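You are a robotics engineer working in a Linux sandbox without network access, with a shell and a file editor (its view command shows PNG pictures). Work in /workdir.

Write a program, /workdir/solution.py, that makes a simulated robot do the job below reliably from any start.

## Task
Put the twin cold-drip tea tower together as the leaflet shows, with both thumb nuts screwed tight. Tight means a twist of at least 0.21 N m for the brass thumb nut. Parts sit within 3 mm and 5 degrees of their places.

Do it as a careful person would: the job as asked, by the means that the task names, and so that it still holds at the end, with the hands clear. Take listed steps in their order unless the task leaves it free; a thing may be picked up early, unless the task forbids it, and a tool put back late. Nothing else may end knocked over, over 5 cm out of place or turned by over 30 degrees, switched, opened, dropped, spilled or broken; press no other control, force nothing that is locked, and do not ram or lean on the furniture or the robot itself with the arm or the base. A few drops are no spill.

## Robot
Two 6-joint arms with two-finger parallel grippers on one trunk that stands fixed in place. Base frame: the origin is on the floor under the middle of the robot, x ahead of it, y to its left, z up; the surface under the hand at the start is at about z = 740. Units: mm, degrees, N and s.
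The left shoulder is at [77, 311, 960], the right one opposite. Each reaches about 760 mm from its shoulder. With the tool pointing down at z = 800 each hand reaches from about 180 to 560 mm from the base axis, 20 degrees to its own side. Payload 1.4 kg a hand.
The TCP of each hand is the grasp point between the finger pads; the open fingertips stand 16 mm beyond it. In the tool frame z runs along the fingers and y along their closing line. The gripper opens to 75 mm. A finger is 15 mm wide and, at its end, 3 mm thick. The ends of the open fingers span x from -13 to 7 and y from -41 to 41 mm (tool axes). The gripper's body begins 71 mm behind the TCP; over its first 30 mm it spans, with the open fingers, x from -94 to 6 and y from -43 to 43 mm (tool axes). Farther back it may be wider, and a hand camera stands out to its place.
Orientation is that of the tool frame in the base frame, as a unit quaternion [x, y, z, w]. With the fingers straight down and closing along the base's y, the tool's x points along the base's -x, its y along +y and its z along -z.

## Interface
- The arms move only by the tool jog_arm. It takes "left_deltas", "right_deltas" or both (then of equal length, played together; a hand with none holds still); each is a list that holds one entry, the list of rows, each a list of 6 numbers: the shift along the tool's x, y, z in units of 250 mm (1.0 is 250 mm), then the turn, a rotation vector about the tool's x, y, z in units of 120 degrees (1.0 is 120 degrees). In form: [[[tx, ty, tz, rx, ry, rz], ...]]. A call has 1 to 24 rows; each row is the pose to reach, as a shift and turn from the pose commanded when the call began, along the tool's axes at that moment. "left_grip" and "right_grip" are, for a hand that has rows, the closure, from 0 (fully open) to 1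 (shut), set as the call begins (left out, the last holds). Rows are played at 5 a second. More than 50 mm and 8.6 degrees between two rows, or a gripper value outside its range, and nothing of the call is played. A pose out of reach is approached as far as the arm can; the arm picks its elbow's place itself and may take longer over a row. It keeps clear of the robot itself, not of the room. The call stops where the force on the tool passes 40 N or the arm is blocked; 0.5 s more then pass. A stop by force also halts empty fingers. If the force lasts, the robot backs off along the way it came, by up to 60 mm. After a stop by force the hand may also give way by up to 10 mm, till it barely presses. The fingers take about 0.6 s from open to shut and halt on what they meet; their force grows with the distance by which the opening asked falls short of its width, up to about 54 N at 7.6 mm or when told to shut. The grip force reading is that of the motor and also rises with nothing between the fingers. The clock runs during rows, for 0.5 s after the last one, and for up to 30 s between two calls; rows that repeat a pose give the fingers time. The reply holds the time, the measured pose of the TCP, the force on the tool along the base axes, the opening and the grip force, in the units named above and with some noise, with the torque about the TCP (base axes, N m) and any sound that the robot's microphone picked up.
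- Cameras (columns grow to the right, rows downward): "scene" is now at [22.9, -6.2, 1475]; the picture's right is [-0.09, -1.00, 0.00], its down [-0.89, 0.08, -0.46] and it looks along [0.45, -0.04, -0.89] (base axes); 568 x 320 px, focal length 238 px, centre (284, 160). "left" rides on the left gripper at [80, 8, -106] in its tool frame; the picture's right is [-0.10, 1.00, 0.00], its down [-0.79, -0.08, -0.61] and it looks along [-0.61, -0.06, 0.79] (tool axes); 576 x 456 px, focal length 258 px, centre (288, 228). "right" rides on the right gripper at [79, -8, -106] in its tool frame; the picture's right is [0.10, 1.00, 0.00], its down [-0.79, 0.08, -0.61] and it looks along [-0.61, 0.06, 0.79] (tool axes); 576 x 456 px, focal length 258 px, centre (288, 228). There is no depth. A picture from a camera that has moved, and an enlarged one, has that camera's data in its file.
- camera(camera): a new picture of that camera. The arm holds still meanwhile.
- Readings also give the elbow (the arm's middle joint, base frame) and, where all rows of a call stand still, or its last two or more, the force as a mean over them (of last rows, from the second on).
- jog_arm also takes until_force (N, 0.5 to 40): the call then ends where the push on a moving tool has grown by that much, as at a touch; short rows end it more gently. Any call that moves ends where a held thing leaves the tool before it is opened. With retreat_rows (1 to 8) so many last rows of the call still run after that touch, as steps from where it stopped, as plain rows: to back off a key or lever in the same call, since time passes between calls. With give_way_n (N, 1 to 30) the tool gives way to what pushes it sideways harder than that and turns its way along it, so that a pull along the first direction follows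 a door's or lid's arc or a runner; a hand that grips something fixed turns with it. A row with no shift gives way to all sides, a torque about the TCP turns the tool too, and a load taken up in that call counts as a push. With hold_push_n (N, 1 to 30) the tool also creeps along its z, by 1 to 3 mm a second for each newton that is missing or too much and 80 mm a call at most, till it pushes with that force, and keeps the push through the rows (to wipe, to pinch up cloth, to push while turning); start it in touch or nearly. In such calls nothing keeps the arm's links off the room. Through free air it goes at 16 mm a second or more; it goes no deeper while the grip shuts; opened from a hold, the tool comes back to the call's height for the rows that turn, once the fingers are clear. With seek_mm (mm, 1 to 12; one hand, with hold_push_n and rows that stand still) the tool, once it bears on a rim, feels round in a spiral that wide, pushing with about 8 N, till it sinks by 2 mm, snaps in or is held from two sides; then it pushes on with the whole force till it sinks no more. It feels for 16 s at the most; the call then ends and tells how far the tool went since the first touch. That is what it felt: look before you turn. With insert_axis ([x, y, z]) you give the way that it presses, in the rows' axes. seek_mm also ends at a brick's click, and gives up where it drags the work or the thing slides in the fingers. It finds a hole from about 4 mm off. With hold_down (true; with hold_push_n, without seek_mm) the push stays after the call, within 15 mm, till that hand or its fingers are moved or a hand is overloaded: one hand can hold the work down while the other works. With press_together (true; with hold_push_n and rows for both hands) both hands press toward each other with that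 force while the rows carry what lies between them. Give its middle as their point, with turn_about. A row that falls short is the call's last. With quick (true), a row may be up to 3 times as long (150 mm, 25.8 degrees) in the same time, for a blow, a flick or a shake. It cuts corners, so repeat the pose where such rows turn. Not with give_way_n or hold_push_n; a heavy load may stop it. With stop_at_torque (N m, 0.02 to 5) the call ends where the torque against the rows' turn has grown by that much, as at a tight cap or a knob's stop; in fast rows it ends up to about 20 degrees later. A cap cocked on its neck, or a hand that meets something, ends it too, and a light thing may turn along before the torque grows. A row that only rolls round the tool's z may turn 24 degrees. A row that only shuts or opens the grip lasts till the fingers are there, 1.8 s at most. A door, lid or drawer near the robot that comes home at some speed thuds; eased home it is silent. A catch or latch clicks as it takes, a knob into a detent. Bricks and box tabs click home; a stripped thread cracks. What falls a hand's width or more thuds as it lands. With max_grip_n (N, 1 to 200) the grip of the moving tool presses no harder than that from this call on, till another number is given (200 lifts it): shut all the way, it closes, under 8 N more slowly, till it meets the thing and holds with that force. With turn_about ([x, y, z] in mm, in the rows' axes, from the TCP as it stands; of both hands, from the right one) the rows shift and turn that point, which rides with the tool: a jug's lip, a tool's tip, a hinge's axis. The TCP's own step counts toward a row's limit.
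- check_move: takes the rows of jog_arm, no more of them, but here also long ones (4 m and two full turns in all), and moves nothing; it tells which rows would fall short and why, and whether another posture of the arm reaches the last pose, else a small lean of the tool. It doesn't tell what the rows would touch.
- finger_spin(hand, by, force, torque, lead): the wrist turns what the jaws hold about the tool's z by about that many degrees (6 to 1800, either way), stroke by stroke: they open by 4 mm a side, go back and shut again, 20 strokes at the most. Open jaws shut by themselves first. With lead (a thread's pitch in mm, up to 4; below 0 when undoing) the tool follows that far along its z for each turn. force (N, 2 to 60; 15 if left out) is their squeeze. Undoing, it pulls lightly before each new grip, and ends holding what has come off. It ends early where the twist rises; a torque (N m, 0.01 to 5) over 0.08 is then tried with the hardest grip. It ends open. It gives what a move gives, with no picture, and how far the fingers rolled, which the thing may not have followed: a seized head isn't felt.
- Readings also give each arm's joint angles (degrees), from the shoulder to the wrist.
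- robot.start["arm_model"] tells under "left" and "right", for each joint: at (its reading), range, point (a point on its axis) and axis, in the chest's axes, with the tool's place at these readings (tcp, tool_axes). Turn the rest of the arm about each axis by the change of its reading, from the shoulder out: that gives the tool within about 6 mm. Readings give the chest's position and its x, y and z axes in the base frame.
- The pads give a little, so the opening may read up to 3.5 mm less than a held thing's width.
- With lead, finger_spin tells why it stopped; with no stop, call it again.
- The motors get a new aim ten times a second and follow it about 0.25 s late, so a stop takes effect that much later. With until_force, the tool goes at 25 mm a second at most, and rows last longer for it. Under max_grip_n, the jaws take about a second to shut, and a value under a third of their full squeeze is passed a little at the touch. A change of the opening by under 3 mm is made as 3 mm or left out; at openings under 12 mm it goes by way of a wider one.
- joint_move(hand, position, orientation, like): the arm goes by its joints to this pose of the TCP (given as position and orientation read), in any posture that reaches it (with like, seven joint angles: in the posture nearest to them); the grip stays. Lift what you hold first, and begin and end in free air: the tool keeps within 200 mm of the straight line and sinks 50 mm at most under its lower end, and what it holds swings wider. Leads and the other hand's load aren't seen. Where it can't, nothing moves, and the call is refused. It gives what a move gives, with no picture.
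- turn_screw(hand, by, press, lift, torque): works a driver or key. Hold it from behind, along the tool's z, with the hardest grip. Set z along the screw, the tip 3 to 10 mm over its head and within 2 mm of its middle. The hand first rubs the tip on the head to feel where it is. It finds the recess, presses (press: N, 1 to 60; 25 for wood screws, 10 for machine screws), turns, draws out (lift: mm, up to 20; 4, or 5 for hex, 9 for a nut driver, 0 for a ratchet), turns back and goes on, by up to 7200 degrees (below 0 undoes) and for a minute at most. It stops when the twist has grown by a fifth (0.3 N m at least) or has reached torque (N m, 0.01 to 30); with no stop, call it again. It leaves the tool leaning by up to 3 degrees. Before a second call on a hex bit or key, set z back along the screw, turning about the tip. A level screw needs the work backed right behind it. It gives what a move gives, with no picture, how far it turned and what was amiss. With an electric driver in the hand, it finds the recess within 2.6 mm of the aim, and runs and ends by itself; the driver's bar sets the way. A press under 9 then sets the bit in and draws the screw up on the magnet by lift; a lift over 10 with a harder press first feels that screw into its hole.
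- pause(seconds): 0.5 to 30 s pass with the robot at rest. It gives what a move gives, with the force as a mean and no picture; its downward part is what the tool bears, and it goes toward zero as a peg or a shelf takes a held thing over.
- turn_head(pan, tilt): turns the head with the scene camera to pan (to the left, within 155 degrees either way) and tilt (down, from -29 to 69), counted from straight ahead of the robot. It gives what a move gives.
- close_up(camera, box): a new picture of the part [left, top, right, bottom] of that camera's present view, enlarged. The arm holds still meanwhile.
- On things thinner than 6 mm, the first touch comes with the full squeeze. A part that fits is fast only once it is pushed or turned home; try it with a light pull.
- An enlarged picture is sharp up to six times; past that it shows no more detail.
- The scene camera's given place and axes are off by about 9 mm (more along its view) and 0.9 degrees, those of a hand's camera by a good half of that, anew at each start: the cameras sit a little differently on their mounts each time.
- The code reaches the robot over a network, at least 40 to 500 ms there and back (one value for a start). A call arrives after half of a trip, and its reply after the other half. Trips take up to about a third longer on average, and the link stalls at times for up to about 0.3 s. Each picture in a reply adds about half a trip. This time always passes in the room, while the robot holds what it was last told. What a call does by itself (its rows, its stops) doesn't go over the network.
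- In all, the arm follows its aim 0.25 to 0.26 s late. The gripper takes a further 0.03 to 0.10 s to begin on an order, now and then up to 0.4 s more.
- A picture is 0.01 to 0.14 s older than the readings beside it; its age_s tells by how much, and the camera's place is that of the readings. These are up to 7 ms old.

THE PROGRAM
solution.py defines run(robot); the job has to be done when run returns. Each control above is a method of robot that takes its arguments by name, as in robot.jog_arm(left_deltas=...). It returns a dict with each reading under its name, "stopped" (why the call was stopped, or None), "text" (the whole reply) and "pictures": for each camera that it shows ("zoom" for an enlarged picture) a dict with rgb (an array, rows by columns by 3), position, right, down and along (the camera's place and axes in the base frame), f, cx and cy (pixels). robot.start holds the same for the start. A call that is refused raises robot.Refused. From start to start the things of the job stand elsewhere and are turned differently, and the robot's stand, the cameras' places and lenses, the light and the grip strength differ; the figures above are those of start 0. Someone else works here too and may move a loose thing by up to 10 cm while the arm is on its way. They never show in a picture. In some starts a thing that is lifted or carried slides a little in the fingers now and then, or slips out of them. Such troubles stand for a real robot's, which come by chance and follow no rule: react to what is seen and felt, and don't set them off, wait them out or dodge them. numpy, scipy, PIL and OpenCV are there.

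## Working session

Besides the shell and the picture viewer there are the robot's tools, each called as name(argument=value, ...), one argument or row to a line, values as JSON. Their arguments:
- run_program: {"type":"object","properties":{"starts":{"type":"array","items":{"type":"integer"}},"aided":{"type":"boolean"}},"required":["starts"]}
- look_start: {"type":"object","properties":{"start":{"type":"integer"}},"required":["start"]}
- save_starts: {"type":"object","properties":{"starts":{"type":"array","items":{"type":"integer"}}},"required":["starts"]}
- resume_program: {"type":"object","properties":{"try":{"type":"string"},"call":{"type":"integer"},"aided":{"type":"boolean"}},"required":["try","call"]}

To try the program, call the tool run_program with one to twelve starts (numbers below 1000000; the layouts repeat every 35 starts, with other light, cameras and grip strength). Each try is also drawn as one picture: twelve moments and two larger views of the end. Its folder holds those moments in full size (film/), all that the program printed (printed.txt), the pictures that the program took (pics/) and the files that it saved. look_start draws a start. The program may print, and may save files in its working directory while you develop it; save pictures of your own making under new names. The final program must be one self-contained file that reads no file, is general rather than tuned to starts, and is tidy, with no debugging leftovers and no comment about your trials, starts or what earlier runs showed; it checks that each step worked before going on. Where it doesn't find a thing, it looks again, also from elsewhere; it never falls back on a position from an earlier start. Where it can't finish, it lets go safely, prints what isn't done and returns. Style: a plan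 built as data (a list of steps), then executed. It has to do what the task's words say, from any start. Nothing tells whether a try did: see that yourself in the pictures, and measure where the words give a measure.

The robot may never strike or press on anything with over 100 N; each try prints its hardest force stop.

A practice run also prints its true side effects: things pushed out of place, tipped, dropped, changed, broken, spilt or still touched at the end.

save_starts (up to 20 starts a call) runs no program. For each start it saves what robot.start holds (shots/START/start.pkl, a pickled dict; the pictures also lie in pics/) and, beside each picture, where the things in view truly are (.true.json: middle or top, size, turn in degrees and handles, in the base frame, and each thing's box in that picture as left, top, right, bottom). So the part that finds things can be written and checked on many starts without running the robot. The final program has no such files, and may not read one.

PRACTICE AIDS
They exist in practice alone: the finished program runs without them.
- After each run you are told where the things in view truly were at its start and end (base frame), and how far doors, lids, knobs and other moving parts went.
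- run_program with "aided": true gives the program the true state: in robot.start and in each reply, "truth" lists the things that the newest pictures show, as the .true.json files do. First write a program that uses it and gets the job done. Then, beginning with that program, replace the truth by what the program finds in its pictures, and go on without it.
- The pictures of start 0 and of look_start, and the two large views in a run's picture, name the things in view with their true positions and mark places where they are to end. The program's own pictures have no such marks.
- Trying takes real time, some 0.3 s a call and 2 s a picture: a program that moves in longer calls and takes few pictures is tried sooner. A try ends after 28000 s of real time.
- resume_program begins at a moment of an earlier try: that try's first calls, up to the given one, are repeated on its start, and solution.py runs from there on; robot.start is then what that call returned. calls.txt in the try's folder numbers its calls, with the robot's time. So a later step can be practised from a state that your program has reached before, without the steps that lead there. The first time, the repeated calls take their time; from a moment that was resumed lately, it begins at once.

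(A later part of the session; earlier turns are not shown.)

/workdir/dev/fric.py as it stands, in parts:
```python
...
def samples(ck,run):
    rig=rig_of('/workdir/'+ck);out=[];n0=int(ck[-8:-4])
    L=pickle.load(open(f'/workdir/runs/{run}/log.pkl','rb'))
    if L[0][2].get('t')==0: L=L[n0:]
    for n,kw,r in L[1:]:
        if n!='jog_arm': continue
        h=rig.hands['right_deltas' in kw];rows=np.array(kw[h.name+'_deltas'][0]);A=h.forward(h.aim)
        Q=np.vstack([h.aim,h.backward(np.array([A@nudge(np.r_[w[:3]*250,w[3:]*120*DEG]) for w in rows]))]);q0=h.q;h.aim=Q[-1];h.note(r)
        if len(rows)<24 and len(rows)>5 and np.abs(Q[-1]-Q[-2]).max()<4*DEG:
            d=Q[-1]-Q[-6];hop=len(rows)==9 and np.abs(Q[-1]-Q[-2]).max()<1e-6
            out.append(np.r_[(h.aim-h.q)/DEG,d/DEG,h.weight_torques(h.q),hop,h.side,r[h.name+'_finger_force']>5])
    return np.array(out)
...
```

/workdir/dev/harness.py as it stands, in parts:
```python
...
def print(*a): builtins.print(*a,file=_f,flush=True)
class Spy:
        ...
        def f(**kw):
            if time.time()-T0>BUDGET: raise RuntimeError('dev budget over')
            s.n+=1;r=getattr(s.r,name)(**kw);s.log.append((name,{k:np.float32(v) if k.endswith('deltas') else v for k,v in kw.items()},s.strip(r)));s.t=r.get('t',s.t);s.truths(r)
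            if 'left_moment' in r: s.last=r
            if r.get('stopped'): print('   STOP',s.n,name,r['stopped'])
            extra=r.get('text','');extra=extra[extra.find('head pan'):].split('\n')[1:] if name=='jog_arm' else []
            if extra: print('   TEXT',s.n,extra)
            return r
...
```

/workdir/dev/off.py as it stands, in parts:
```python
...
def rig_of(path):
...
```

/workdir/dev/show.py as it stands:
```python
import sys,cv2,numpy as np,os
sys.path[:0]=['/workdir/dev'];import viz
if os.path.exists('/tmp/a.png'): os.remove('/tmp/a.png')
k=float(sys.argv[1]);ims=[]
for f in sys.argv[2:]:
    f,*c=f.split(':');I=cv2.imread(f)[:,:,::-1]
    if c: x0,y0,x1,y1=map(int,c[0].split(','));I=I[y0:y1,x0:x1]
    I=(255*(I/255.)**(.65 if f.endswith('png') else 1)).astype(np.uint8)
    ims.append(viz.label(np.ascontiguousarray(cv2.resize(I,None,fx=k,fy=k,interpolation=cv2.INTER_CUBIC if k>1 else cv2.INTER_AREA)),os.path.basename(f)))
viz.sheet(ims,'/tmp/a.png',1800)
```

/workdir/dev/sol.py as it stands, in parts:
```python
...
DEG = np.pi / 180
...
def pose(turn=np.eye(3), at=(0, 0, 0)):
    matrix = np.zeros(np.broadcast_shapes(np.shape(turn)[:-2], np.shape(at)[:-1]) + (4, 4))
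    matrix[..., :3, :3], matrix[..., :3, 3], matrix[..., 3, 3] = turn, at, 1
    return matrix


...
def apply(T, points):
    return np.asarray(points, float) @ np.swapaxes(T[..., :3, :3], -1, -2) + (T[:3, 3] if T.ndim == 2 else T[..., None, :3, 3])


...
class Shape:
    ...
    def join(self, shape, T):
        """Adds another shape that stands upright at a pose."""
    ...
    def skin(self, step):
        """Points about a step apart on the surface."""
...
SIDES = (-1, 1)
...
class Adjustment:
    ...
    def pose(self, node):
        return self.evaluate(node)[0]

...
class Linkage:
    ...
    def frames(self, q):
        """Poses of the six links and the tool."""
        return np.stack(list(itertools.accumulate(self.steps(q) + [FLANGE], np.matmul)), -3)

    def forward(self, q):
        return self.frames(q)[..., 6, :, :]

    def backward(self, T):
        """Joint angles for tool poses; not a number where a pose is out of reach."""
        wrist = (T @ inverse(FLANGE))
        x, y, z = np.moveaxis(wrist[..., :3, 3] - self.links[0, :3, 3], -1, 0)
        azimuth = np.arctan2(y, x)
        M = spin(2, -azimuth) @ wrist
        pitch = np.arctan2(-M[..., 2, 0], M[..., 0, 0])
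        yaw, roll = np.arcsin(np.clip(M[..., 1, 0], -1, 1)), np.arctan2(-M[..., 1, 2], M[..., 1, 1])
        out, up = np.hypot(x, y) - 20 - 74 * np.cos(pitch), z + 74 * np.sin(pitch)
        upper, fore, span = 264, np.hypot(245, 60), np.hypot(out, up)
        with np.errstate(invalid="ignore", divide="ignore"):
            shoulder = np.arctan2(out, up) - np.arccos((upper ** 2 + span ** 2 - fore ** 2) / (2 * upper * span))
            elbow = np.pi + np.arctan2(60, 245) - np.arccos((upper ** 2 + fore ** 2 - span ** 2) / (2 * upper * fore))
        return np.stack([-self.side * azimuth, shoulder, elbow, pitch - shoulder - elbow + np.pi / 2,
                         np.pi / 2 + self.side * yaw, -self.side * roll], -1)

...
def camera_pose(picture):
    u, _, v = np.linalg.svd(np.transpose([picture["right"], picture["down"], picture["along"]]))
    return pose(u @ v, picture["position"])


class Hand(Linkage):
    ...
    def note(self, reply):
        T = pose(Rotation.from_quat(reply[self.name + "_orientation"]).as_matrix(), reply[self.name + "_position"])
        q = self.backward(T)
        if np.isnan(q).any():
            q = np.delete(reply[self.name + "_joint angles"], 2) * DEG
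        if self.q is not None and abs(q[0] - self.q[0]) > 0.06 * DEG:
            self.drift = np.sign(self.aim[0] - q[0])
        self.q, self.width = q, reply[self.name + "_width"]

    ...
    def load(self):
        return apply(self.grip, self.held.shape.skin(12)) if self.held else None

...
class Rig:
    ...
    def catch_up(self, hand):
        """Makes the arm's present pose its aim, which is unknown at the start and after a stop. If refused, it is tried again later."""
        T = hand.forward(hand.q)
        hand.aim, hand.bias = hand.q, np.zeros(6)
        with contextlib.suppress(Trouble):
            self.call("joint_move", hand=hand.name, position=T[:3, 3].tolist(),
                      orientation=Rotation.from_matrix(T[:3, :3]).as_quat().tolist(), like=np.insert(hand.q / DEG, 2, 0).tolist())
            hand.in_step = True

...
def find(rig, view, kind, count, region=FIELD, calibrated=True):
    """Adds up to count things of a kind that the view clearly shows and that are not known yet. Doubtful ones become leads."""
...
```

```bash
cd /workdir && cat > dev/brief.sh <<'E'
for d in "$@"; do echo "== $d $(tail -1 $d/out.txt)"; awk '/^  #[0-9]+/{n=$1} /^STEP/{s=$2} !/^  |^CK|^STEP|^END/{l=$0; sub(/^[^:]*: /,"",l); sub(/^[^:]* mm up: /,"",l); if(l==p){c++}else{if(c)printf " (x%d)",c+1; c=0; printf "\n  s%s %s %s",s,n,substr(l,1,130)}; p=l} END{if(c)printf " (x%d)",c+1; print ""}' $d/out.txt | sed '/^$/d'; done
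E
bash dev/brief.sh runs/033_*; python3 dev/final.py runs/033_*
```

```text
== runs/033_start175 END [#1872 t4272 real7008 cpu463 314MB]
  s8 #382 stopped in row 6 (right hand): the held thing left the tool; the commanded pose is now the measured one
  s13 #664 stopped in row 5 (left hand): the held thing left the tool; the commanded pose is now the measured one
  s13 #678 the tank is not where it was
  s13 #916 the shelf does not enter (x3)
  s13 #1528 the shelf is not seated
  s16 #1718 the nut is not tight (x2)
  s16 #1813 the nut does not go down its thread
  s16 #1847 the nut is not to be seen on its rod (x3)
  s16 #1871 Traceback (most recent call last):
  s16 #1871 dev budget over
  s16 #1871 
== runs/033_start176 END [#1003 t2351 real3601 cpu367 264MB]
  s23 #1000 FINISHED
== runs/033_start177 END [#625 t1370 real2173 cpu517 294MB]
  s10 #391 the fingers missed the filter
  s13 #518 the left arm fell short (x12)
  s13 #621 GAVE UP
== runs/033_start179 END [#937 t1713 real2538 cpu286 307MB]
  s4 #379 the flask does not enter
  s9 #632 the filter is not where it was
  s13 #800 the left arm fell short (x12)
  s13 #933 GAVE UP
== runs/033_start180 END [#975 t2492 real3583 cpu362 253MB]
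  s23 #933 the needle has moved
  s23 #973 FINISHED
== runs/033_start181 END [#991 t2438 real3544 cpu376 247MB]
  s21 #872 the lid is not seated
  s23 #988 FINISHED
== runs/033_start188 END [#1194 t2410 real3662 cpu457 242MB]
  s13 #508 the left arm fell short (x11)
  s23 #1191 FINISHED
== runs/033_start190 END [#1132 t2577 real3900 cpu432 295MB]
  s23 #951 something is in the left hand's way
  s23 #951 stopped in row 18 (left hand): the held thing left the tool; the commanded pose is now the measured one
  s23 #967 no hand can take the needle to its place (x10)
  s23 #1130 GAVE UP
== runs/033_start191 END [#966 t2157 real3400 cpu368 225MB]
  s23 #964 FINISHED
== runs/033_start203 END [#971 t1917 real2760 cpu362 295MB]
  s6 #282 something is in the right hand's way
  s6 #282 stopped in row 7 (right hand): the held thing left the tool; the commanded pose is now the measured one
  s6 #397 the shelf is not seated (x4)
  s6 #631 a straight move is out of the left arm's reach
  s6 #701 the shelf is not seated (x5)
  s6 #968 GAVE UP
== runs/033_start207 END [#990 t2242 real3478 cpu357 279MB]
  s23 #987 FINISHED
== runs/033_start208 END [#1021 t2028 real3160 cpu349 258MB]
  s23 #905 stopped in row 24 (left hand): the arm was blocked; the commanded pose is now the measured one
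  s23 #905 stopped in row 1 (left hand): the arm was blocked; the commanded pose is now the measured one
  s23 #923 the needle has moved
  s23 #938 the needle is not where it was
  s23 #956 no hand can take the needle to its place (x8)
  s23 #1020 GAVE UP
033_start175 base moved 2 | sp 0.8/0 1.0/0 0.8/0 1.3/0 | fl 0.5/0 0.5/0 | sh 0.0/0 0.0/0 | ch 1.0/0 0.5/0 | fi 2.0/0 1.2/0 | nu - - | ta - - | li - - | ne - -
033_start176 base moved 1 | sp 0.9/0 0.9/0 0.9/0 0.9/0 | fl 2.3/0 1.6/0 | sh 0.0/0 0.0/0 | ch 1.4/0 0.5/0 | fi 2.4/0 1.6/0 | nu - - | ta 1.4/0 - | li - 2.6/0 | ne 1.9/0 -
033_start177 base moved 0 | sp 0.8/0 0.8/0 0.8/0 0.8/0 | fl 2.0/0 1.2/0 | sh 0.0/0 1.0/9 | ch 0.9/0 0.2/0 | fi 1.2/0 0.8/0/t2 | nu - - | ta - - | li - - | ne - -
033_start179 base moved 1 | sp 1.3/0 0.2/0 1.3/0 1.3/0 | fl 1.7/0 1.5/0 | sh 1.4/0 1.0/8 | ch 1.7/0 0.8/0 | fi 2.7/0 0.6/0 | nu - - | ta - - | li - - | ne - -
033_start180 base moved 0 | sp 0.1/0 0.1/0 0.9/0 0.1/0 | fl 1.1/0 1.6/0 | sh 1.0/0 0.0/0 | ch 1.1/0 1.1/0 | fi 0.4/0 1.4/0 | nu - - | ta - 1.4/0 | li - 1.8/0 | ne 0.4/0 -
033_start181 base moved 0 | sp 1.4/0 1.2/0 1.8/0 1.8/0 | fl 1.7/0 0.7/0 | sh 0.0/0 1.0/0 | ch 1.7/0 0.3/0 | fi 1.7/0 1.6/0 | nu - - | ta - 1.1/0 | li - 0.3/0 | ne 0.3/0 -
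033_start188 base moved 0 | sp 0.5/0 0.5/0 1.5/0 0.5/0 | fl 1.6/0 1.2/0 | sh 1.0/0 1.4/0 | ch 0.3/0 0.7/0 | fi 0.7/0 1.7/0 | nu - - | ta - 1.2/0 | li - 0.3/0 | ne 1.0/0 -
033_start190 base moved 0 | sp 1.0/0 0.0/0 1.0/0 0.0/0 | fl 1.4/0 1.4/0 | sh 0.0/0 1.0/0 | ch 1.4/0 1.0/0 | fi 1.4/0 1.0/0 | nu - - | ta 1.0/0 - | li 1.4/0 - | ne - 2.0/0
033_start191 base moved 1 | sp 1.3/0 0.5/0 0.7/0 0.5/0 | fl 0.8/0 0.7/0 | sh 0.0/0 0.0/0 | ch 0.4/0 0.4/0 | fi 0.7/0 0.4/0 | nu - - | ta - 1.5/0 | li 0.8/0 - | ne 1.3/0 -
033_start203 base moved 55 | sp 1.8/0 1.1/0 - - | fl 0.2/0 1.2/0 | sh 1.4/12/t3 2.0/2 | ch - - | fi - - | nu - - | ta - - | li - - | ne - -
033_start207 base moved 0 | sp 1.3/0 1.1/0 1.3/0 1.1/0 | fl 1.1/0 1.1/0 | sh 1.0/0 0.0/0 | ch 1.8/0 1.2/0 | fi 1.8/0 0.4/0 | nu - - | ta - 1.1/0 | li 2.7/0 - | ne 2.7/0 -
033_start208 base moved 0 | sp 0.4/0 0.7/0 0.7/0 0.7/0 | fl 0.8/0 1.5/0 | sh 0.0/0 0.0/0 | ch 1.7/0 0.8/0 | fi 0.8/0 0.8/0 | nu - - | ta - 0.6/0 | li - 7.4/11/t24 | ne 0.6/0 -
```

```bash
cd /workdir && export OPENBLAS_NUM_THREADS=1 && cat > dev/t_short.py <<'E'
from off import *
rig=rig_of(sorted(glob.glob('runs/030_start153/ck_*'))[0])
def boxd(p):
    lo,hi=np.array([-200,-402,850]),np.array([166,402,892]);d=np.maximum(lo-p,p-hi);return np.linalg.norm(np.maximum(d,0),axis=-1)+np.minimum(d.max(-1),0)
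def feats(h,q):
    T=h.frames(q)[6];sk=apply(T,h.body.skin(15));f=lambda w:boxd(apply(T,np.vstack([s+(0,sd*w/2,0) for sd,s in zip(SIDES,h.finger_skins)]))).min()
    return np.array([boxd(sk).min(),f(h.width),f(37),f(75)])
data=[]
for run in sorted(glob.glob('runs/03[03]*/log.pkl')):
    log=pickle.load(open(run,'rb'))
    for n,(name,kw,r) in enumerate(log):
        if name!='jog_arm': continue
        h=rig.hands['right_deltas' in kw];w0=log[n-1][2].get(h.name+'_width',h.width);h.note(r);t=r['text'];T=h.forward(h.q)
        if T[0,3]>330: continue
        data.append(('out of reach' in t,h.name,h.q,h.width,run[5:17],n))
        if 'out of reach' in t and ('177' in run or '188' in run):
            print(run[14:17],n,T[:3,3],'z',np.round(T[:3,2]*10),'y',np.round(T[:3,1]*10),feats(h,h.q),h.width,kw.get('left_grip'),len(kw['left_deltas'][0]),t[t.find('(row'):][:75].replace('\n',' ').replace("the arm would meet the robot's",''))
pickle.dump(data,open('/tmp/short.pkl','wb'))
E
python3 dev/t_short.py | cut -c1-200; sed -n '/STEP 13/,$p' runs/033_start177/out.txt | grep -E "drag|short" | head -12 | cut -c1-150
```

```text
177 520 [202.4 444.  833.9] z [-0. -3. -9.] y [-10.   1.  -0.] [62.6 43.1 44.7 43.2] 74.6 0.0 3 (row 2:  body; short by 12.0 mm and 4.0 degre
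177 529 [179.4 459.1 837. ] z [ 0. -3. -9.] y [-10.  -0.  -0.] [70.3 52.3 52.4 52.3] 74.6 0.0 9 (row 9:  body; short by 10.0 mm and 1.0 degre
177 538 [181.3 459.5 828.9] z [ 0. -4. -9.] y [-10.  -0.  -0.] [68.2 55.4 55.5 55.4] 74.9 0.0 9 (row 9:  body; short by 4.0 mm and 1.0 degree
177 550 [182.7 459.5 815.3] z [ 0. -5. -8.] y [-10.  -0.  -0.] [70.1 61.4 61.5 61.4] 74.6 None 4 (row 1:  body; short by 6.0 mm and 0.0 degree
177 559 [180.1 459.2 831.2] z [ 0. -4. -9.] y [-10.  -0.  -0.] [71.5 54.  54.1 54. ] 74.9 0.0 9 (row 9:  body; short by 4.0 mm and 1.0 degree
177 568 [179.6 458.4 843.8] z [  0.  -3. -10.] y [-10.  -0.  -0.] [69.9 50.1 50.2 50.1] 74.9 0.0 8 (row 8:  body; short by 14.0 mm and 2.0 degre
177 577 [177.9 458.3 844.2] z [  0.  -3. -10.] y [-10.  -0.  -0.] [70.3 49.7 49.9 49.7] 74.6 0.0 8 (row 8:  body; short by 12.0 mm and 1.0 degre
177 586 [179.1 458.7 844.2] z [  0.  -3. -10.] y [-10.  -0.  -0.] [70.5 50.1 50.3 50. ] 74.6 0.0 8 (row 8:  body; short by 12.0 mm and 1.0 degre
177 595 [178.2 458.5 845.2] z [  0.  -3. -10.] y [-10.  -0.  -0.] [70.4 49.7 49.9 49.7] 74.9 0.0 8 (row 8:  body; short by 14.0 mm and 1.0 degre
177 604 [174.6 459.6 830.3] z [ 0. -5. -9.] y [-10.  -0.  -0.] [79.6 53.8 53.8 53.8] 74.6 0.0 9 (row 8:  body; short by 3.0 mm and 1.0 degree
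177 613 [179.4 459.3 832. ] z [ 0. -4. -9.] y [-10.  -0.  -0.] [71.8 53.9 54.  53.9] 74.9 0.0 9 (row 9:  body; short by 6.0 mm and 1.0 degree
177 622 [179.4 458.9 844.4] z [  0.  -3. -10.] y [-10.  -0.  -0.] [70.7 50.2 50.4 50.2] 74.6 0.0 8 (row 8:  body; short by 12.0 mm and 1.0 degre
188 512 [170.  212.3 790.5] z [-7. -2. -6.] y [ 7. -2. -7.] [26.  23.7  7.2 -6.9] 0.0 None 6 (row 2:  body; short by 8.0 mm and 0.0 degree
188 530 [173.  215.4 794.6] z [-7. -2. -6.] y [ 7. -3. -7.] [25.9 21.6  5.4 -8. ] 0.0 None 9 (row 7:  body; short by 3.0 mm and 0.0 degree
188 548 [170.2 223.8 790.2] z [-7. -5. -5.] y [ 7. -4. -6.] [16.8 20.2  4.6 -9.5] 0.0 None 9 (row 7:  body; short by 3.0 mm and 0.0 degree
188 568 [165.3 183.6 780.7] z [-7. -5. -5.] y [ 7. -3. -6.] [ 15.1  18.9   3.4 -10.7] 0.0 None 6 (row 3:  body; short by 4.0 mm and 0.0 degree
188 586 [162.5 169.7 780.9] z [-7.  0. -7.] y [-7.  1.  7.] [  9.1  17.7  -0.4 -12.9] 0.0 None 6 (row 4:  body; short by 4.0 mm and 0.0 degree
188 603 [170.5 224.6 789.8] z [-7. -5. -5.] y [ 7. -3. -6.] [17.8 21.4  5.8 -8.2] 0.0 None 9 (row 8:  body; short by 5.0 mm and 0.0 degree
188 623 [170.5 213.5 790.7] z [-7. -2. -6.] y [ 7. -2. -7.] [24.1 20.9  4.8 -9.5] 0.0 None 6 (row 1:  body; short by 4.0 mm and 0.0 degree
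188 641 [172.3 214.6 793.3] z [-7. -2. -6.] y [ 7. -3. -7.] [25.2 21.3  4.8 -8.6] 0.0 None 9 (row 8:  body; short by 4.0 mm and 0.0 degree
188 660 [161.2 168.1 776.6] z [-7.  0. -7.] y [-7.  2.  7.] [  7.8  19.9   3.  -11.1] 0.0 None 6 (row 5:  body; short by 3.0 mm and 0.0 degree
188 677 [170.5 224.5 789.8] z [-7. -5. -5.] y [ 7. -3. -6.] [17.4 21.2  5.5 -8.5] 0.0 None 9 (row 8:  body; short by 4.0 mm and 0.0 degree
188 696 [171.4 213.1 792. ] z [-7. -2. -6.] y [ 7. -2. -7.] [24.7 21.1  4.5 -9. ] 0.0 None 6 (row 1:  body; short by 5.0 mm and 0.0 degree
fit part: shelf at 0 mm along, 234 mm up: the left arm fell short
fit part: shelf at 0 mm along, 234 mm up: the left arm fell short
fit part: shelf at 0 mm along, 234 mm up: the left arm fell short
fit part: shelf at 0 mm along, 234 mm up: the left arm fell short
fit part: shelf at 0 mm along, 234 mm up: the left arm fell short
fit part: shelf at 0 mm along, 234 mm up: the left arm fell short
fit part: shelf at 0 mm along, 234 mm up: the left arm fell short
fit part: shelf at 0 mm along, 234 mm up: the left arm fell short
fit part: shelf at 0 mm along, 234 mm up: the left arm fell short
fit part: shelf at 0 mm along, 234 mm up: the left arm fell short
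fit part: shelf at 0 mm along, 234 mm up: the left arm fell short
fit part: shelf at 0 mm along, 234 mm up: the left arm fell short
```

```bash
cd /workdir && export OPENBLAS_NUM_THREADS=1 && cat > dev/t_short2.py <<'E'
from off import *
rig=rig_of(sorted(glob.glob('runs/030_start153/ck_*'))[0]);data=pickle.load(open('/tmp/short.pkl','rb'))
H={h.name:h for h in rig.hands};P=[]
for bad,name,q,w,run,n in data:
    h=H[name];T=h.forward(q);p=apply(T,np.vstack([h.body.skin(15)]+[s+(0,sd*w/2,0) for sd,s in zip(SIDES,h.finger_skins)]));p[:,1]*=h.side
    p=p[(p[:,0]<200)&(p[:,2]<930)]
    if len(p): P.append((bad,p,run,n,name,T[:3,3]))
print(len(P),sum(p[0] for p in P))
def dist(p,lo,hi): d=np.maximum(lo-p,p-hi);return (np.linalg.norm(np.maximum(d,0),axis=-1)+np.minimum(d.max(-1),0)).min()
for x1,y0,y1,z0 in [(160,150,450,820),(160,150,450,810),(160,150,450,800),(160,-450,450,810),(160,-450,450,820),(166,150,450,825),(160,170,450,815)]:
    lo,hi=np.array([-200,y0,z0]),np.array([x1,y1,892]);D=np.array([dist(p[1],lo,hi) for p in P]);B=np.array([p[0] for p in P])
    print((x1,y0,y1,z0),'fail',np.sort(D[B]).round().astype(int).tolist(),'\n    ok',[(int(D[k]),P[k][2][-3:],P[k][4][0],int(P[k][5][1])) for k in np.argsort(np.where(B,99,D))[:9]])
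E
python3 dev/t_short2.py | cut -c1-330
```

```text
686 40
(160, 150, 450, 820) fail [-14, -14, -14, -14, -13, -13, -13, -13, -13, -13, -13, -2, -2, -2, -2, -2, -2, -2, -1, 0, 0, 0, 1, 5, 14, 14, 15, 15, 15, 15, 16, 16, 16, 16, 16, 16, 16, 17, 33, 45] 
    ok [(-11, '143', 'r', -424), (-11, '143', 'r', -422), (-5, '164', 'r', -420), (-5, '164', 'r', -420), (1, '191', 'r', -501), (2, '177', 'l', 459), (3, '188', 'r', -265), (4, '167', 'l', 482), (4, '143', 'l', 214)]
(160, 150, 450, 810) fail [-14, -14, -14, -14, -13, -13, -13, -13, -13, -13, -13, -4, -3, -3, -3, -2, -2, -2, -2, -2, -2, -2, 0, 1, 10, 10, 10, 10, 10, 11, 11, 11, 11, 11, 11, 11, 12, 12, 33, 45] 
    ok [(-11, '143', 'r', -424), (-11, '143', 'r', -422), (-5, '164', 'r', -420), (-5, '164', 'r', -420), (0, '177', 'l', 459), (1, '191', 'r', -501), (3, '188', 'r', -265), (4, '167', 'l', 482), (4, '143', 'l', 214)]
(160, 150, 450, 800) fail [-14, -14, -14, -14, -13, -13, -13, -13, -13, -13, -13, -4, -4, -3, -3, -3, -2, -2, -2, -2, -2, -2, -2, 1, 5, 5, 6, 6, 6, 6, 6, 6, 7, 7, 7, 7, 7, 8, 33, 43] 
    ok [(-11, '143', 'r', -424), (-11, '143', 'r', -422), (-5, '164', 'r', -420), (-5, '164', 'r', -420), (-4, '177', 'l', 459), (1, '191', 'r', -501), (3, '188', 'r', -265), (4, '167', 'l', 482), (4, '143', 'l', 214)]
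(160, -450, 450, 810) fail [-14, -14, -14, -14, -13, -13, -13, -13, -13, -13, -13, -4, -3, -3, -3, -2, -2, -2, -2, -2, -2, -2, 0, 1, 2, 10, 10, 10, 10, 10, 11, 11, 11, 11, 11, 11, 11, 12, 12, 23] 
    ok [(-11, '143', 'r', -424), (-11, '143', 'r', -422), (-5, '164', 'r', -420), (-5, '164', 'r', -420), (0, '177', 'l', 459), (1, '191', 'r', -501), (2, '166', 'l', 109), (3, '177', 'l', -255), (3, '188', 'r', -265)]
(160, -450, 450, 820) fail [-14, -14, -14, -14, -13, -13, -13, -13, -13, -13, -13, -2, -2, -2, -2, -2, -2, -2, -1, 0, 0, 0, 1, 2, 5, 14, 14, 15, 15, 15, 15, 16, 16, 16, 16, 16, 16, 16, 17, 23] 
    ok [(-11, '143', 'r', -424), (-11, '143', 'r', -422), (-5, '164', 'r', -420), (-5, '164', 'r', -420), (1, '191', 'r', -501), (2, '166', 'l', 109), (2, '177', 'l', 459), (3, '177', 'l', -255), (3, '188', 'r', -265)]
(166, 150, 450, 825) fail [-14, -14, -14, -14, -13, -13, -13, -13, -13, -13, -13, -4, -4, -2, -2, -2, -2, -2, 0, 0, 1, 1, 3, 8, 8, 9, 11, 11, 12, 13, 13, 13, 13, 13, 13, 13, 14, 14, 28, 43] 
    ok [(-11, '143', 'r', -424), (-11, '143', 'r', -422), (-5, '164', 'r', -420), (-5, '164', 'r', -420), (-3, '191', 'r', -501), (-1, '167', 'l', 482), (-1, '143', 'l', 214), (0, '143', 'l', 214), (0, '143', 'l', 215)]
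(160, 170, 450, 815) fail [-14, -14, -14, -14, -13, -13, -13, -13, -13, -13, -13, -4, -3, -3, -2, -2, -2, -2, -2, -2, -2, -1, 1, 3, 12, 13, 13, 13, 13, 14, 14, 14, 14, 14, 14, 14, 15, 15, 41, 63] 
    ok [(-11, '143', 'r', -424), (-11, '143', 'r', -422), (-5, '164', 'r', -420), (-5, '164', 'r', -420), (0, '177', 'l', 459), (1, '191', 'r', -501), (3, '188', 'r', -265), (4, '167', 'l', 482), (4, '143', 'l', 214)]
```

```bash
cd /workdir && export OPENBLAS_NUM_THREADS=1 && cat >> dev/t_short2.py <<'E'
print('----')
rows=[]
for bad,name,q,w,run,n in data:
    h=H[name];T=h.forward(q);F=np.vstack([s+(0,sd*w/2,0) for sd,s in zip(SIDES,h.finger_skins)]);p=apply(T,F);p[:,1]*=h.side
    d=np.maximum(p[:,0]-160,p[:,1]-450)+0*p[:,2];d[p[:,2]>900]=99;k=d.argmin()
    if d[k]<9 or bad: rows.append((round(d[k],1),bad,run[-3:],n,name[0],w,p[k].round(),F[k].round()))
last=None
for r in sorted(rows,key=lambda r:(r[1],r[2],r[0])):
    if (r[1],r[2],r[0]//4)!=last: print(*r)
    last=(r[1],r[2],r[0]//4)
E
python3 dev/t_short2.py | sed -n '/----/,$p'
```

```text
----
4.7 False 143 562 l 75.2 [165. 244. 845.] [  5. -63. -68.]
8.4 False 143 558 l 75.2 [168. 243. 894.] [  5. -63. -68.]
-5.8 False 153 498 l 0.0 [154. 249. 779.] [-9.  0. 16.]
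-2.8 False 153 499 l 0.0 [157. 245. 781.] [-9.  0. 16.]
6.4 False 153 497 l 0.0 [166. 248. 790.] [-9.  0. 16.]
8.6 False 153 404 r 11.6 [169. 275. 828.] [ 6. -6. 16.]
6.1 False 161 287 r 66.0 [166. 451. 895.] [-70. -58. -65.]
6.0 False 163 531 l 0.0 [166. 106. 784.] [-13.  -4.  10.]
8.0 False 163 527 l 0.0 [168. 106. 838.] [-13.  -4.  10.]
2.2 False 166 531 l 75.0 [162. 100. 865.] [  5. -62. -54.]
5.8 False 166 528 l 75.0 [166.  93. 899.] [  5. -62. -54.]
4.5 False 167 453 l 75.0 [164. 437. 838.] [  5.  62. -68.]
1.3 False 169 467 l 0.0 [161. 134. 765.] [-9.  0. 16.]
-4.5 False 177 547 l 74.6 [144. 446. 810.] [ 6. 37. 16.]
7.2 False 179 441 l 74.5 [167. -36. 770.] [ 6. 37. 16.]
6.5 False 181 502 r 74.8 [ 167. -303.  843.] [  5.  62. -68.]
-11.7 False 188 715 l 0.0 [148. 162. 762.] [ 6.  0. 16.]
-3.3 False 188 566 l 0.0 [157. 185. 773.] [ 6.  0. 16.]
0.1 False 188 658 l 0.0 [160. 164. 781.] [ 6.  0. 16.]
5.1 False 188 1010 r 74.9 [165. 332. 821.] [-94. -62. -68.]
8.1 False 188 385 r 11.4 [168. 271. 828.] [ 6. -6. 16.]
1.2 False 191 810 r 75.0 [161. 450. 868.] [-23. -62. -63.]
7.8 False 191 813 r 75.0 [161. 458. 828.] [  5. -62. -68.]
8.2 False 191 366 r 32.4 [168. 261. 797.] [  6. -16.  16.]
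-5.2 True 153 528 l 0.0 [155. 245. 780.] [-9.  0. 16.]
6.6 True 153 513 l 0.0 [167. 272. 797.] [-9.  0. 16.]
22.5 True 163 513 l 0.0 [183. 112. 868.] [-13.  -4.  10.]
2.2 True 166 532 l 75.0 [162. 100. 865.] [  5. -62. -54.]
-4.5 True 177 550 l 74.6 [146. 446. 805.] [ 6. 37. 16.]
-3.3 True 177 559 l 74.9 [143. 447. 819.] [ 6. 37. 16.]
-14.4 True 179 886 l 75.0 [138. 436. 845.] [ 6. 38. 16.]
0.6 True 179 802 l 75.0 [161. 446. 850.] [  5.  44. -10.]
-10.2 True 188 660 l 0.0 [150. 162. 765.] [ 6.  0. 16.]
-5.9 True 188 568 l 0.0 [154. 180. 768.] [ 6.  0. 16.]
-2.1 True 188 512 l 0.0 [158. 214. 779.] [ 6.  0. 16.]
0.7 True 188 641 l 0.0 [161. 202. 786.] [-9.  0. 16.]
```

```bash
cd /workdir && export OPENBLAS_NUM_THREADS=1 && cat > dev/t_short.py <<'E'
from off import *
import re
data=[]
for run in sorted(glob.glob('runs/03[03]*/log.pkl')):
    log=pickle.load(open(run,'rb'));aim={}
    for n,(name,kw,r) in enumerate(log):
        if name=='joint_move': aim[kw['hand']]=pose(Rotation.from_quat(kw['orientation']).as_matrix(),kw['position'])
        if name!='jog_arm': continue
        h='right' if 'right_deltas' in kw else 'left';rows=np.float64(kw[h+'_deltas'][0]);t=r['text']
        if aim.get(h) is None: continue
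        P=aim[h]@pose(Rotation.from_rotvec(rows[:,3:]*120*DEG).as_matrix(),rows[:,:3]*250);aim[h]=P[-1]
        w0=next(log[k][2][h+'_width'] for k in range(n-1,-1,-1) if h+'_width' in log[k][2]);w1=r[h+'_width'];bad=[]
        if r['stopped']: aim[h]=None;continue
        if 'out of reach' in t:
            aim[h]=None;s=t[t.find('out of reach'):].split('\n')[0];bad=[int(x)-1 for x in re.findall(r'\d+',s[s.find(':'):s.find('(')])]
            if '179' in run and n<860: print(n,s[45:200])
            P=P[:bad[0]+1]
        for k,T in enumerate(P):
            if T[0,3]<330 and T[2,3]<1000: data.append((k in bad,h,T,w0,w1,run[14:17],n,k))
pickle.dump(data,open('/tmp/short.pkl','wb'));print(len(data),sum(d[0] for d in data))
E
python3 dev/t_short.py; cat > dev/t_short2.py <<'E'
from off import *
rig=rig_of(sorted(glob.glob('runs/030_start153/ck_*'))[0]);data=pickle.load(open('/tmp/short.pkl','rb'));H={h.name:h for h in rig.hands};P=[]
def dist(p,lo,hi): d=np.maximum(lo-p,p-hi);return (np.linalg.norm(np.maximum(d,0),axis=-1)+np.minimum(d.max(-1),0))
for bad,name,T,w0,w1,run,n,k in data:
    h=H[name];F=np.vstack([s+(0,sd*w0/2,0) for sd,s in zip(SIDES,h.finger_skins)]);L=np.vstack([F,h.body.skin(15)]);p=apply(T,L);p[:,1]*=h.side
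    m=(p[:,0]<215)&(p[:,2]<930)&(p[:,1]<500)
    if m.any(): P.append((bad,p[m],L[m],run,n,k,name[0],w0))
B=np.array([p[0] for p in P])
if __name__=='__main__':
  for box in [(160,450,850),(160,450,800),(160,450,760),(160,430,800)]:
    lo,hi=np.array([-200,-box[1],box[2]]),np.array([box[0],box[1],892]);D=[dist(p[1],lo,hi) for p in P];M=np.array([d.min() for d in D])
    print(box,'FAIL',' '.join('%s:%d'%(P[k][3],M[k]) for k in np.flatnonzero(B)))
    seen=set()
    for k in np.argsort(np.where(B,99,M))[:400]:
        if P[k][3] not in seen and len(seen)<7: seen.add(P[k][3]);j=D[k].argmin();print('    ok %.0f'%M[k],*P[k][3:],P[k][1][j].round(),P[k][2][j].round())
E
python3 dev/t_short2.py | cut -c1-400
```

```text
802 n: row 14 (row 14: the arm would meet the robot's body; short by 15.0 mm and 4.0 degrees)
814 n: row 8 (row 8: the arm would meet the robot's body; short by 16.0 mm and 3.0 degrees)
826 n: row 8 (row 8: the arm would meet the robot's body; short by 21.0 mm and 3.0 degrees)
838 n: row 8 (row 8: the arm would meet the robot's body; short by 23.0 mm and 3.0 degrees)
850 n: row 8 (row 8: the arm would meet the robot's body; short by 21.0 mm and 3.0 degrees)
16450 40
(160, 450, 850) FAIL 153:20 153:25 153:19 163:-4 166:-1 177:-2 177:-3 177:2 177:13 177:0 177:-9 177:-9 177:-9 177:-9 177:4 177:0 177:-9 179:-8 179:-9 179:-14 179:-14 179:-9 179:-14 179:-5 179:-9 179:-14 179:-9 179:-9 179:-14 188:23 188:25 188:20 188:19 188:11 188:20 188:22 188:24 188:10 188:20 188:23
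    ok -12 143 918 0 r 75.2 [119. 412. 880.] [  80.   12. -104.]
    ok -6 179 934 6 l 75.0 [136. 441. 856.] [ 6. 38. 10.]
    ok -6 164 165 5 r 75.1 [131. 429. 886.] [  80.   12. -104.]
    ok -3 177 595 6 l 74.6 [140. 445. 853.] [  5.  37. -10.]
    ok -2 191 810 8 r 75.0 [158. 447. 873.] [-27. -62. -68.]
    ok 1 188 154 11 r 22.4 [161.  59. 884.] [  6.  43. -90.]
    ok 2 153 130 16 l 75.0 [162. 449. 884.] [  99.  -12. -124.]
(160, 450, 800) FAIL 153:5 153:3 153:5 163:-4 166:-1 177:-9 177:-12 177:-13 177:-9 177:-15 177:-15 177:-15 177:-15 177:-15 177:-17 177:-15 177:-15 179:-10 179:-16 179:-19 179:-19 179:-16 179:-19 179:-14 179:-16 179:-19 179:-16 179:-16 179:-19 188:5 188:5 188:4 188:7 188:5 188:3 188:3 188:4 188:5 188:4 188:4
    ok -14 177 586 6 l 74.6 [141. 436. 829.] [ 6. 37. 16.]
    ok -12 143 918 0 r 75.2 [119. 412. 880.] [  80.   12. -104.]
    ok -12 179 838 6 l 75.0 [136. 438. 851.] [ 6. 38. 16.]
    ok -6 164 165 4 r 75.1 [131. 429. 886.] [  80.   12. -104.]
    ok -2 191 810 8 r 75.0 [158. 447. 873.] [-27. -62. -68.]
    ok 1 188 154 11 r 22.4 [161.  59. 884.] [  6.  43. -90.]
    ok 2 153 130 16 l 75.0 [162. 449. 884.] [  99.  -12. -124.]
(160, 450, 760) FAIL 153:-9 153:1 153:-8 163:-4 166:-1 177:-9 177:-12 177:-13 177:-15 177:-15 177:-15 177:-15 177:-15 177:-15 177:-17 177:-15 177:-15 179:-10 179:-16 179:-19 179:-19 179:-16 179:-19 179:-14 179:-16 179:-19 179:-16 179:-16 179:-19 188:-10 188:-1 188:-4 188:-7 188:-8 188:-6 188:-6 188:-3 188:-7 188:-5 188:-5
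    ok -14 177 586 6 l 74.6 [141. 436. 829.] [ 6. 37. 16.]
    ok -12 143 918 0 r 75.2 [119. 412. 880.] [  80.   12. -104.]
    ok -12 179 838 6 l 75.0 [136. 438. 851.] [ 6. 38. 16.]
    ok -8 188 586 2 l 0.0 [151. 163. 768.] [ 6.  0. 16.]
    ok -6 164 165 4 r 75.1 [131. 429. 886.] [  80.   12. -104.]
    ok -6 153 500 0 l 0.0 [154. 242. 779.] [-9.  0. 16.]
    ok -2 191 810 8 r 75.0 [158. 447. 873.] [-27. -62. -68.]
(160, 430, 800) FAIL 153:5 153:3 153:5 163:-4 166:-1 177:1 177:0 177:2 177:1 177:2 177:-4 177:-4 177:-4 177:-4 177:2 177:2 177:-4 179:-3 179:-6 179:-10 179:-10 179:-6 179:-10 179:-3 179:-6 179:-10 179:-6 179:-6 179:-10 188:5 188:5 188:4 188:7 188:5 188:3 188:3 188:4 188:5 188:4 188:4
    ok -12 143 918 0 r 75.2 [119. 412. 880.] [  80.   12. -104.]
    ok -1 164 165 5 r 75.1 [131. 429. 886.] [  80.   12. -104.]
    ok 1 188 154 11 r 22.4 [161.  59. 884.] [  6.  43. -90.]
    ok 2 166 531 2 l 75.0 [162. 101. 862.] [  5. -62. -54.]
    ok 3 163 513 14 l 36.4 [163. 115. 873.] [-13. -22.  10.]
    ok 4 191 810 8 r 75.0 [163. 433. 855.] [ -3. -62. -68.]
    ok 4 177 165 0 l 74.9 [ 164. -133.  821.] [  99.  -12. -124.]
```

```bash
cd /workdir && for r in 190 208 180; do echo == $r; sed -n '/STEP 22/,$p' runs/033_start$r/out.txt | grep -vE "locate|doubt|sight|lower|hover|home|entered" | head -24 | cut -c1-190; done; ls runs/033_start190/v | grep jpg | sed -n '/^09[4-7]/p' | tr '\n' ' '
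```

```text
== 190
STEP 22 fit part: needle at -45 mm along, 253 mm up
  #894 grasp left 24.45 10.38 [514 211.88 743] [90.5 18 6] 80.00 [1.53 -5.71 91.54] [445.29 -40.55 993]
  #899 confirm ne:0.96/96 | ne:0.00/0
  #899 confirmed [0.21 -2.37 0.15 0.05 -0.07 0]
  #903 at grasp [-0.16 1 -0.06 -0.07 -0.24 -0.03]
  #904 shut [-0.2 0.41 0.15 -0.06 -0.17 -0.01] 16.60
  #906 tower 2 0.81 802 [-0.02 0.03 0 0 0 0.01]
  #936 seated TW:0.86/141 ne:0.94/64 | TW:0.81/1021 ne:0.94/41
  #936 seated 1.58 0.40 [0.3 1.85 0.4 0.35 -0.06 0]
CK done 22 [#936 t2122 real3397 cpu354 223MB]
STEP 23 fit part: needle at 45 mm along, 253 mm up
  #936 grasp left 23.99 10.13 [517.9 152.01 743] [90.5 18 6] 80.00 [-5.12 -2.95 91.54] [445.5 -129.84 993]
  #939 confirm ne:0.76/24 | ne:0.94/29
  #939 confirmed [0.51 -1.68 0.3 0.08 0.03 -0]
  #944 at grasp [0.66 2.39 -5.83 -0.99 0.28 -0.7]
  #945 shut [0 1.01 -5.62 -0.6 0.2 -0.62] 16.60
  #947 tower 2 0.81 833 [0.17 0.06 0 0 0 0.12]
fit part: needle at 45 mm along, 253 mm up: something is in the left hand's way
   STOP 955 jog_arm stopped in row 18 (left hand): the held thing left the tool; the commanded pose is now the measured one
   TEXT 955 ['heard: thud, thud, thud, thud', 'stopped in row 18 (left hand): the held thing left the tool; the commanded pose is now the measured one']
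fit part: needle at 45 mm along, 253 mm up: stopped in row 18 (left hand): the held thing left the tool; the commanded pose is now the measured one
   TEXT 956 ['heard: thud']
  #965 tower 2 0.70 1088 [0.29 0.27 0 0 0 0.17]
  #965 gone caddy [482.12 239.87 780] 0.09 267
== 208
STEP 22 fit part: needle at -45 mm along, 253 mm up
  #859 grasp left 24.52 10.35 [527.47 229.91 743] [90.5 18 6] 80.00 [1.53 -5.71 91.54] [400.29 -9.68 993]
  #863 confirm ne:0.98/86 | ne:0.00/0
  #863 confirmed [0.21 -0.37 0.07 0.04 0.01 0]
  #867 at grasp [1.69 1.49 0.59 -0.24 -0.17 -0.35]
  #868 shut [1.67 0.73 0.5 0.04 -0.15 -0.4] 16.70
  #870 tower 2 0.83 544 [-0.05 0.6 0 0 0 -0.12]
  #895 seated TW:0.90/21 ne:0.94/47 | TW:0.85/319 ne:0.93/23
  #895 seated 1.06 0.67 [-0.93 0.33 0.67 -0.03 -0.09 -0]
CK done 22 [#895 t1917 real2986 cpu314 216MB]
STEP 23 fit part: needle at 45 mm along, 253 mm up
  #895 grasp left 23.36 9.90 [544.41 172.35 743] [90.5 18 6] 80.00 [-5.12 -2.95 91.54] [310.41 -21.71 993]
  #898 confirm ne:0.90/22 | ne:0.93/36
  #898 confirmed [-0.19 1.42 0.1 0.03 -0.09 0]
  #902 at grasp [1.22 1.74 -3.69 -0.51 0.8 -0.6]
  #903 shut [-0.36 0.19 -3.21 0.1 0.62 -0.94] 16.40
  #905 tower 2 0.84 554 [0.01 0.48 0 0 0 -0.16]
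   STOP 906 jog_arm stopped in row 24 (left hand): the arm was blocked; the commanded pose is now the measured one
   TEXT 906 ['stops so far: 1', 'stopped in row 24 (left hand): the arm was blocked; the commanded pose is now the measured one']
fit part: needle at 45 mm along, 253 mm up: stopped in row 24 (left hand): the arm was blocked; the commanded pose is now the measured one
   STOP 907 jog_arm stopped in row 1 (left hand): the arm was blocked; the commanded pose is now the measured one
   TEXT 907 ['stops so far: 2', 'stopped in row 1 (left hand): the arm was blocked; the commanded pose is now the measured one']
fit part: needle at 45 mm along, 253 mm up: stopped in row 1 (left hand): the arm was blocked; the commanded pose is now the measured one
   TEXT 909 ['heard: thud, thud, thud', 'stops so far: 2']
== 180
STEP 22 fit part: needle at -45 mm along, 253 mm up
  #897 grasp left 24.30 10.24 [547.78 211.52 743] [90.5 18 6] 80.00 [-4.18 -4.18 91.54] [378.86 -14.62 993]
  #902 confirm ne:0.97/103 | ne:0.92/37
  #902 confirmed [0.56 -1.07 0.09 -0.01 -0.01 0]
  #905 at grasp [-2.14 0.79 1.26 0.36 -0.17 0.3]
  #906 shut [-2.31 1.1 1.27 0.11 -0.27 0.24] 16.70
  #908 tower 2 0.81 913 [-0.17 -0.59 0 0 0 0.28]
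  #929 seated TW:0.70/436 ne:0.93/34 | TW:0.84/588 ne:0.95/52
  #929 seated 0.70 0.54 [-0.67 -0.04 0.54 0.27 0.02 0]
CK done 22 [#929 t2387 real3449 cpu342 219MB]
STEP 23 fit part: needle at 45 mm along, 253 mm up
  #929 grasp left 24.22 10.42 [549.97 151.56 743] [90.5 18 6] 80.00 [-4.18 -4.18 91.54] [374.58 75.37 993]
  #933 confirm ne:0.97/86 | ne:0.00/10
  #933 confirmed [-4.86 -28.13 0.1 0.05 -0 0]
fit part: needle at 45 mm along, 253 mm up: the needle has moved
  #943 tower 2 0.81 1077 [-0.09 -0.82 0 0 0 0.11]
  #943 gone caddy [516.7 240.4 780] 0.42 135
  #943 found caddy [499.92 247.57 780] 0.00 [0.63 0.67 142] 1.31
  #943 grasp left 28.36 10.42 [521.68 155.39 743.1] [90.5 18 6] 80.00 [-5.12 -2.95 91.54] [374.58 75.37 993]
  #946 confirm ne:0.94/104 | ne:0.00/9
  #946 confirmed [0.63 0.09 0.08 -0.08 -0.02 0]
  #950 at grasp [-0.42 0.84 -0.04 -0.05 0.1 -0.13]
  #951 shut [-0.81 0.8 0.58 -0.08 0 -0.16] 16.70
  #953 tower 2 0.81 935 [-0.01 -0.77 0 0 0 0.04]
0951_sight.jpg 0965_map.jpg 0967_search.jpg 0974_map.jpg 0977_search.jpg 
```

```bash
cd /workdir && for r in 190 208 180; do echo == $r; grep -E "needle|pegs" runs/033_start$r/truth.txt | head -12 | tr '\n' ';'; echo; done; sed -n '/STEP 23/,$p' runs/033_start190/out.txt | head -20 | cut -c1-170; python3 dev/show.py 0.9 runs/033_start190/v/0939_confirm.jpg runs/033_start190/v/0951_sight.jpg
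```

```text
== 190
#0 drip needle [518.0, 206.0, 790.0] -87.0 0;#171 drip needle [518.0, 206.0, 790.0] -87.0 0;#288 drip needle [518.0, 206.0, 790.0] -87.0 0;#438 drip needle [518.0, 206.0, 790.0] -87.0 0;#661 drip needle [518.0, 206.0, 790.0] -87.0 0;#904 drip needle [518.0, 206.0, 791.0] -86.0 1;#905 drip needle [519.0, 205.0, 881.0] -86.0 0;#907 drip needle [451.0, -43.0, 1138.0] -149.0 0;#910 drip needle [450.0, -43.0, 1118.0] -150.0 1;#911 drip needle [449.0, -44.0, 1119.0] -150.0 0;#912 drip needle [448.0, -44.0, 1121.0] -150.0 1;#913 drip needle [450.0, -44.0, 1122.0] -150.0 1;
== 208
#0 drip needle [532.0, 230.0, 790.0] -74.0 0;#187 drip needle [532.0, 230.0, 790.0] -74.0 0;#334 drip needle [532.0, 230.0, 790.0] -74.0 0;#451 drip needle [532.0, 230.0, 790.0] -74.0 0;#843 drip needle [532.0, 230.0, 790.0] -74.0 0;#868 drip needle [532.0, 230.0, 791.0] -74.0 0;#869 drip needle [532.0, 230.0, 880.0] -74.0 0;#871 drip needle [410.0, -10.0, 1133.0] -143.0 0;#874 drip needle [406.0, -8.0, 1121.0] -143.0 1;#875 drip needle [407.0, -9.0, 1122.0] -143.0 0;#876 drip needle [406.0, -10.0, 1122.0] -143.0 0;#879 drip needle [406.0, -10.0, 1111.0] -143.0 0;
== 180
#0 drip needle [560.0, 206.0, 790.0] -88.0 0;#192 drip needle [560.0, 206.0, 790.0] -88.0 0;#313 drip needle [560.0, 206.0, 790.0] -88.0 0;#472 drip needle [560.0, 206.0, 790.0] -88.0 0;#782 drip needle [560.0, 206.0, 790.0] -88.0 0;#906 drip needle [560.0, 206.0, 791.0] -89.0 1;#907 drip needle [545.0, 208.0, 857.0] -88.0 7;#909 drip needle [392.0, -18.0, 1133.0] -88.0 5;#912 drip needle [392.0, -18.0, 1121.0] -88.0 1;#915 drip needle [391.0, -17.0, 1110.0] -88.0 1;#918 drip needle [390.0, -18.0, 1095.0] -88.0 0;#919 drip needle [390.0, -18.0, 1042.0] -88.0 0;
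STEP 23 fit part: needle at 45 mm along, 253 mm up
  #936 grasp left 23.99 10.13 [517.9 152.01 743] [90.5 18 6] 80.00 [-5.12 -2.95 91.54] [445.5 -129.84 993]
  #939    locate needle 3 [0.76 0.94] [24 29]
  #939    locate needle 12 [0.74 0.93] [25 29]
  #939 confirm ne:0.76/24 | ne:0.94/29
  #939 confirmed [0.51 -1.68 0.3 0.08 0.03 -0]
  #944 at grasp [0.66 2.39 -5.83 -0.99 0.28 -0.7]
  #945 shut [0 1.01 -5.62 -0.6 0.2 -0.62] 16.60
  #947 tower 2 0.81 833 [0.17 0.06 0 0 0 0.12]
  #951    locate needle 2 [0.54 0.33] [87 26]
  #951    locate needle 7 [0.55 0.29] [74 25]
  #951 sight ne:0.52/87 TW:0.00/0 li:0.00/0 | ne:0.33/26 TW:0.63/249 li:0.18/68
  #951 doubt [3.09 2.44] grip change [-0.62 1 1.63 -0.2 -1.28 0.53]
fit part: needle at 45 mm along, 253 mm up: something is in the left hand's way
   STOP 955 jog_arm stopped in row 18 (left hand): the held thing left the tool; the commanded pose is now the measured one
   TEXT 955 ['heard: thud, thud, thud, thud', 'stopped in row 18 (left hand): the held thing left the tool; the commanded pose is now the measured one']
fit part: needle at 45 mm along, 253 mm up: stopped in row 18 (left hand): the held thing left the tool; the commanded pose is now the measured one
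   TEXT 956 ['heard: thud']
  #965 tower 2 0.70 1088 [0.29 0.27 0 0 0 0.17]
  #965 gone caddy [482.12 239.87 780] 0.09 267
```

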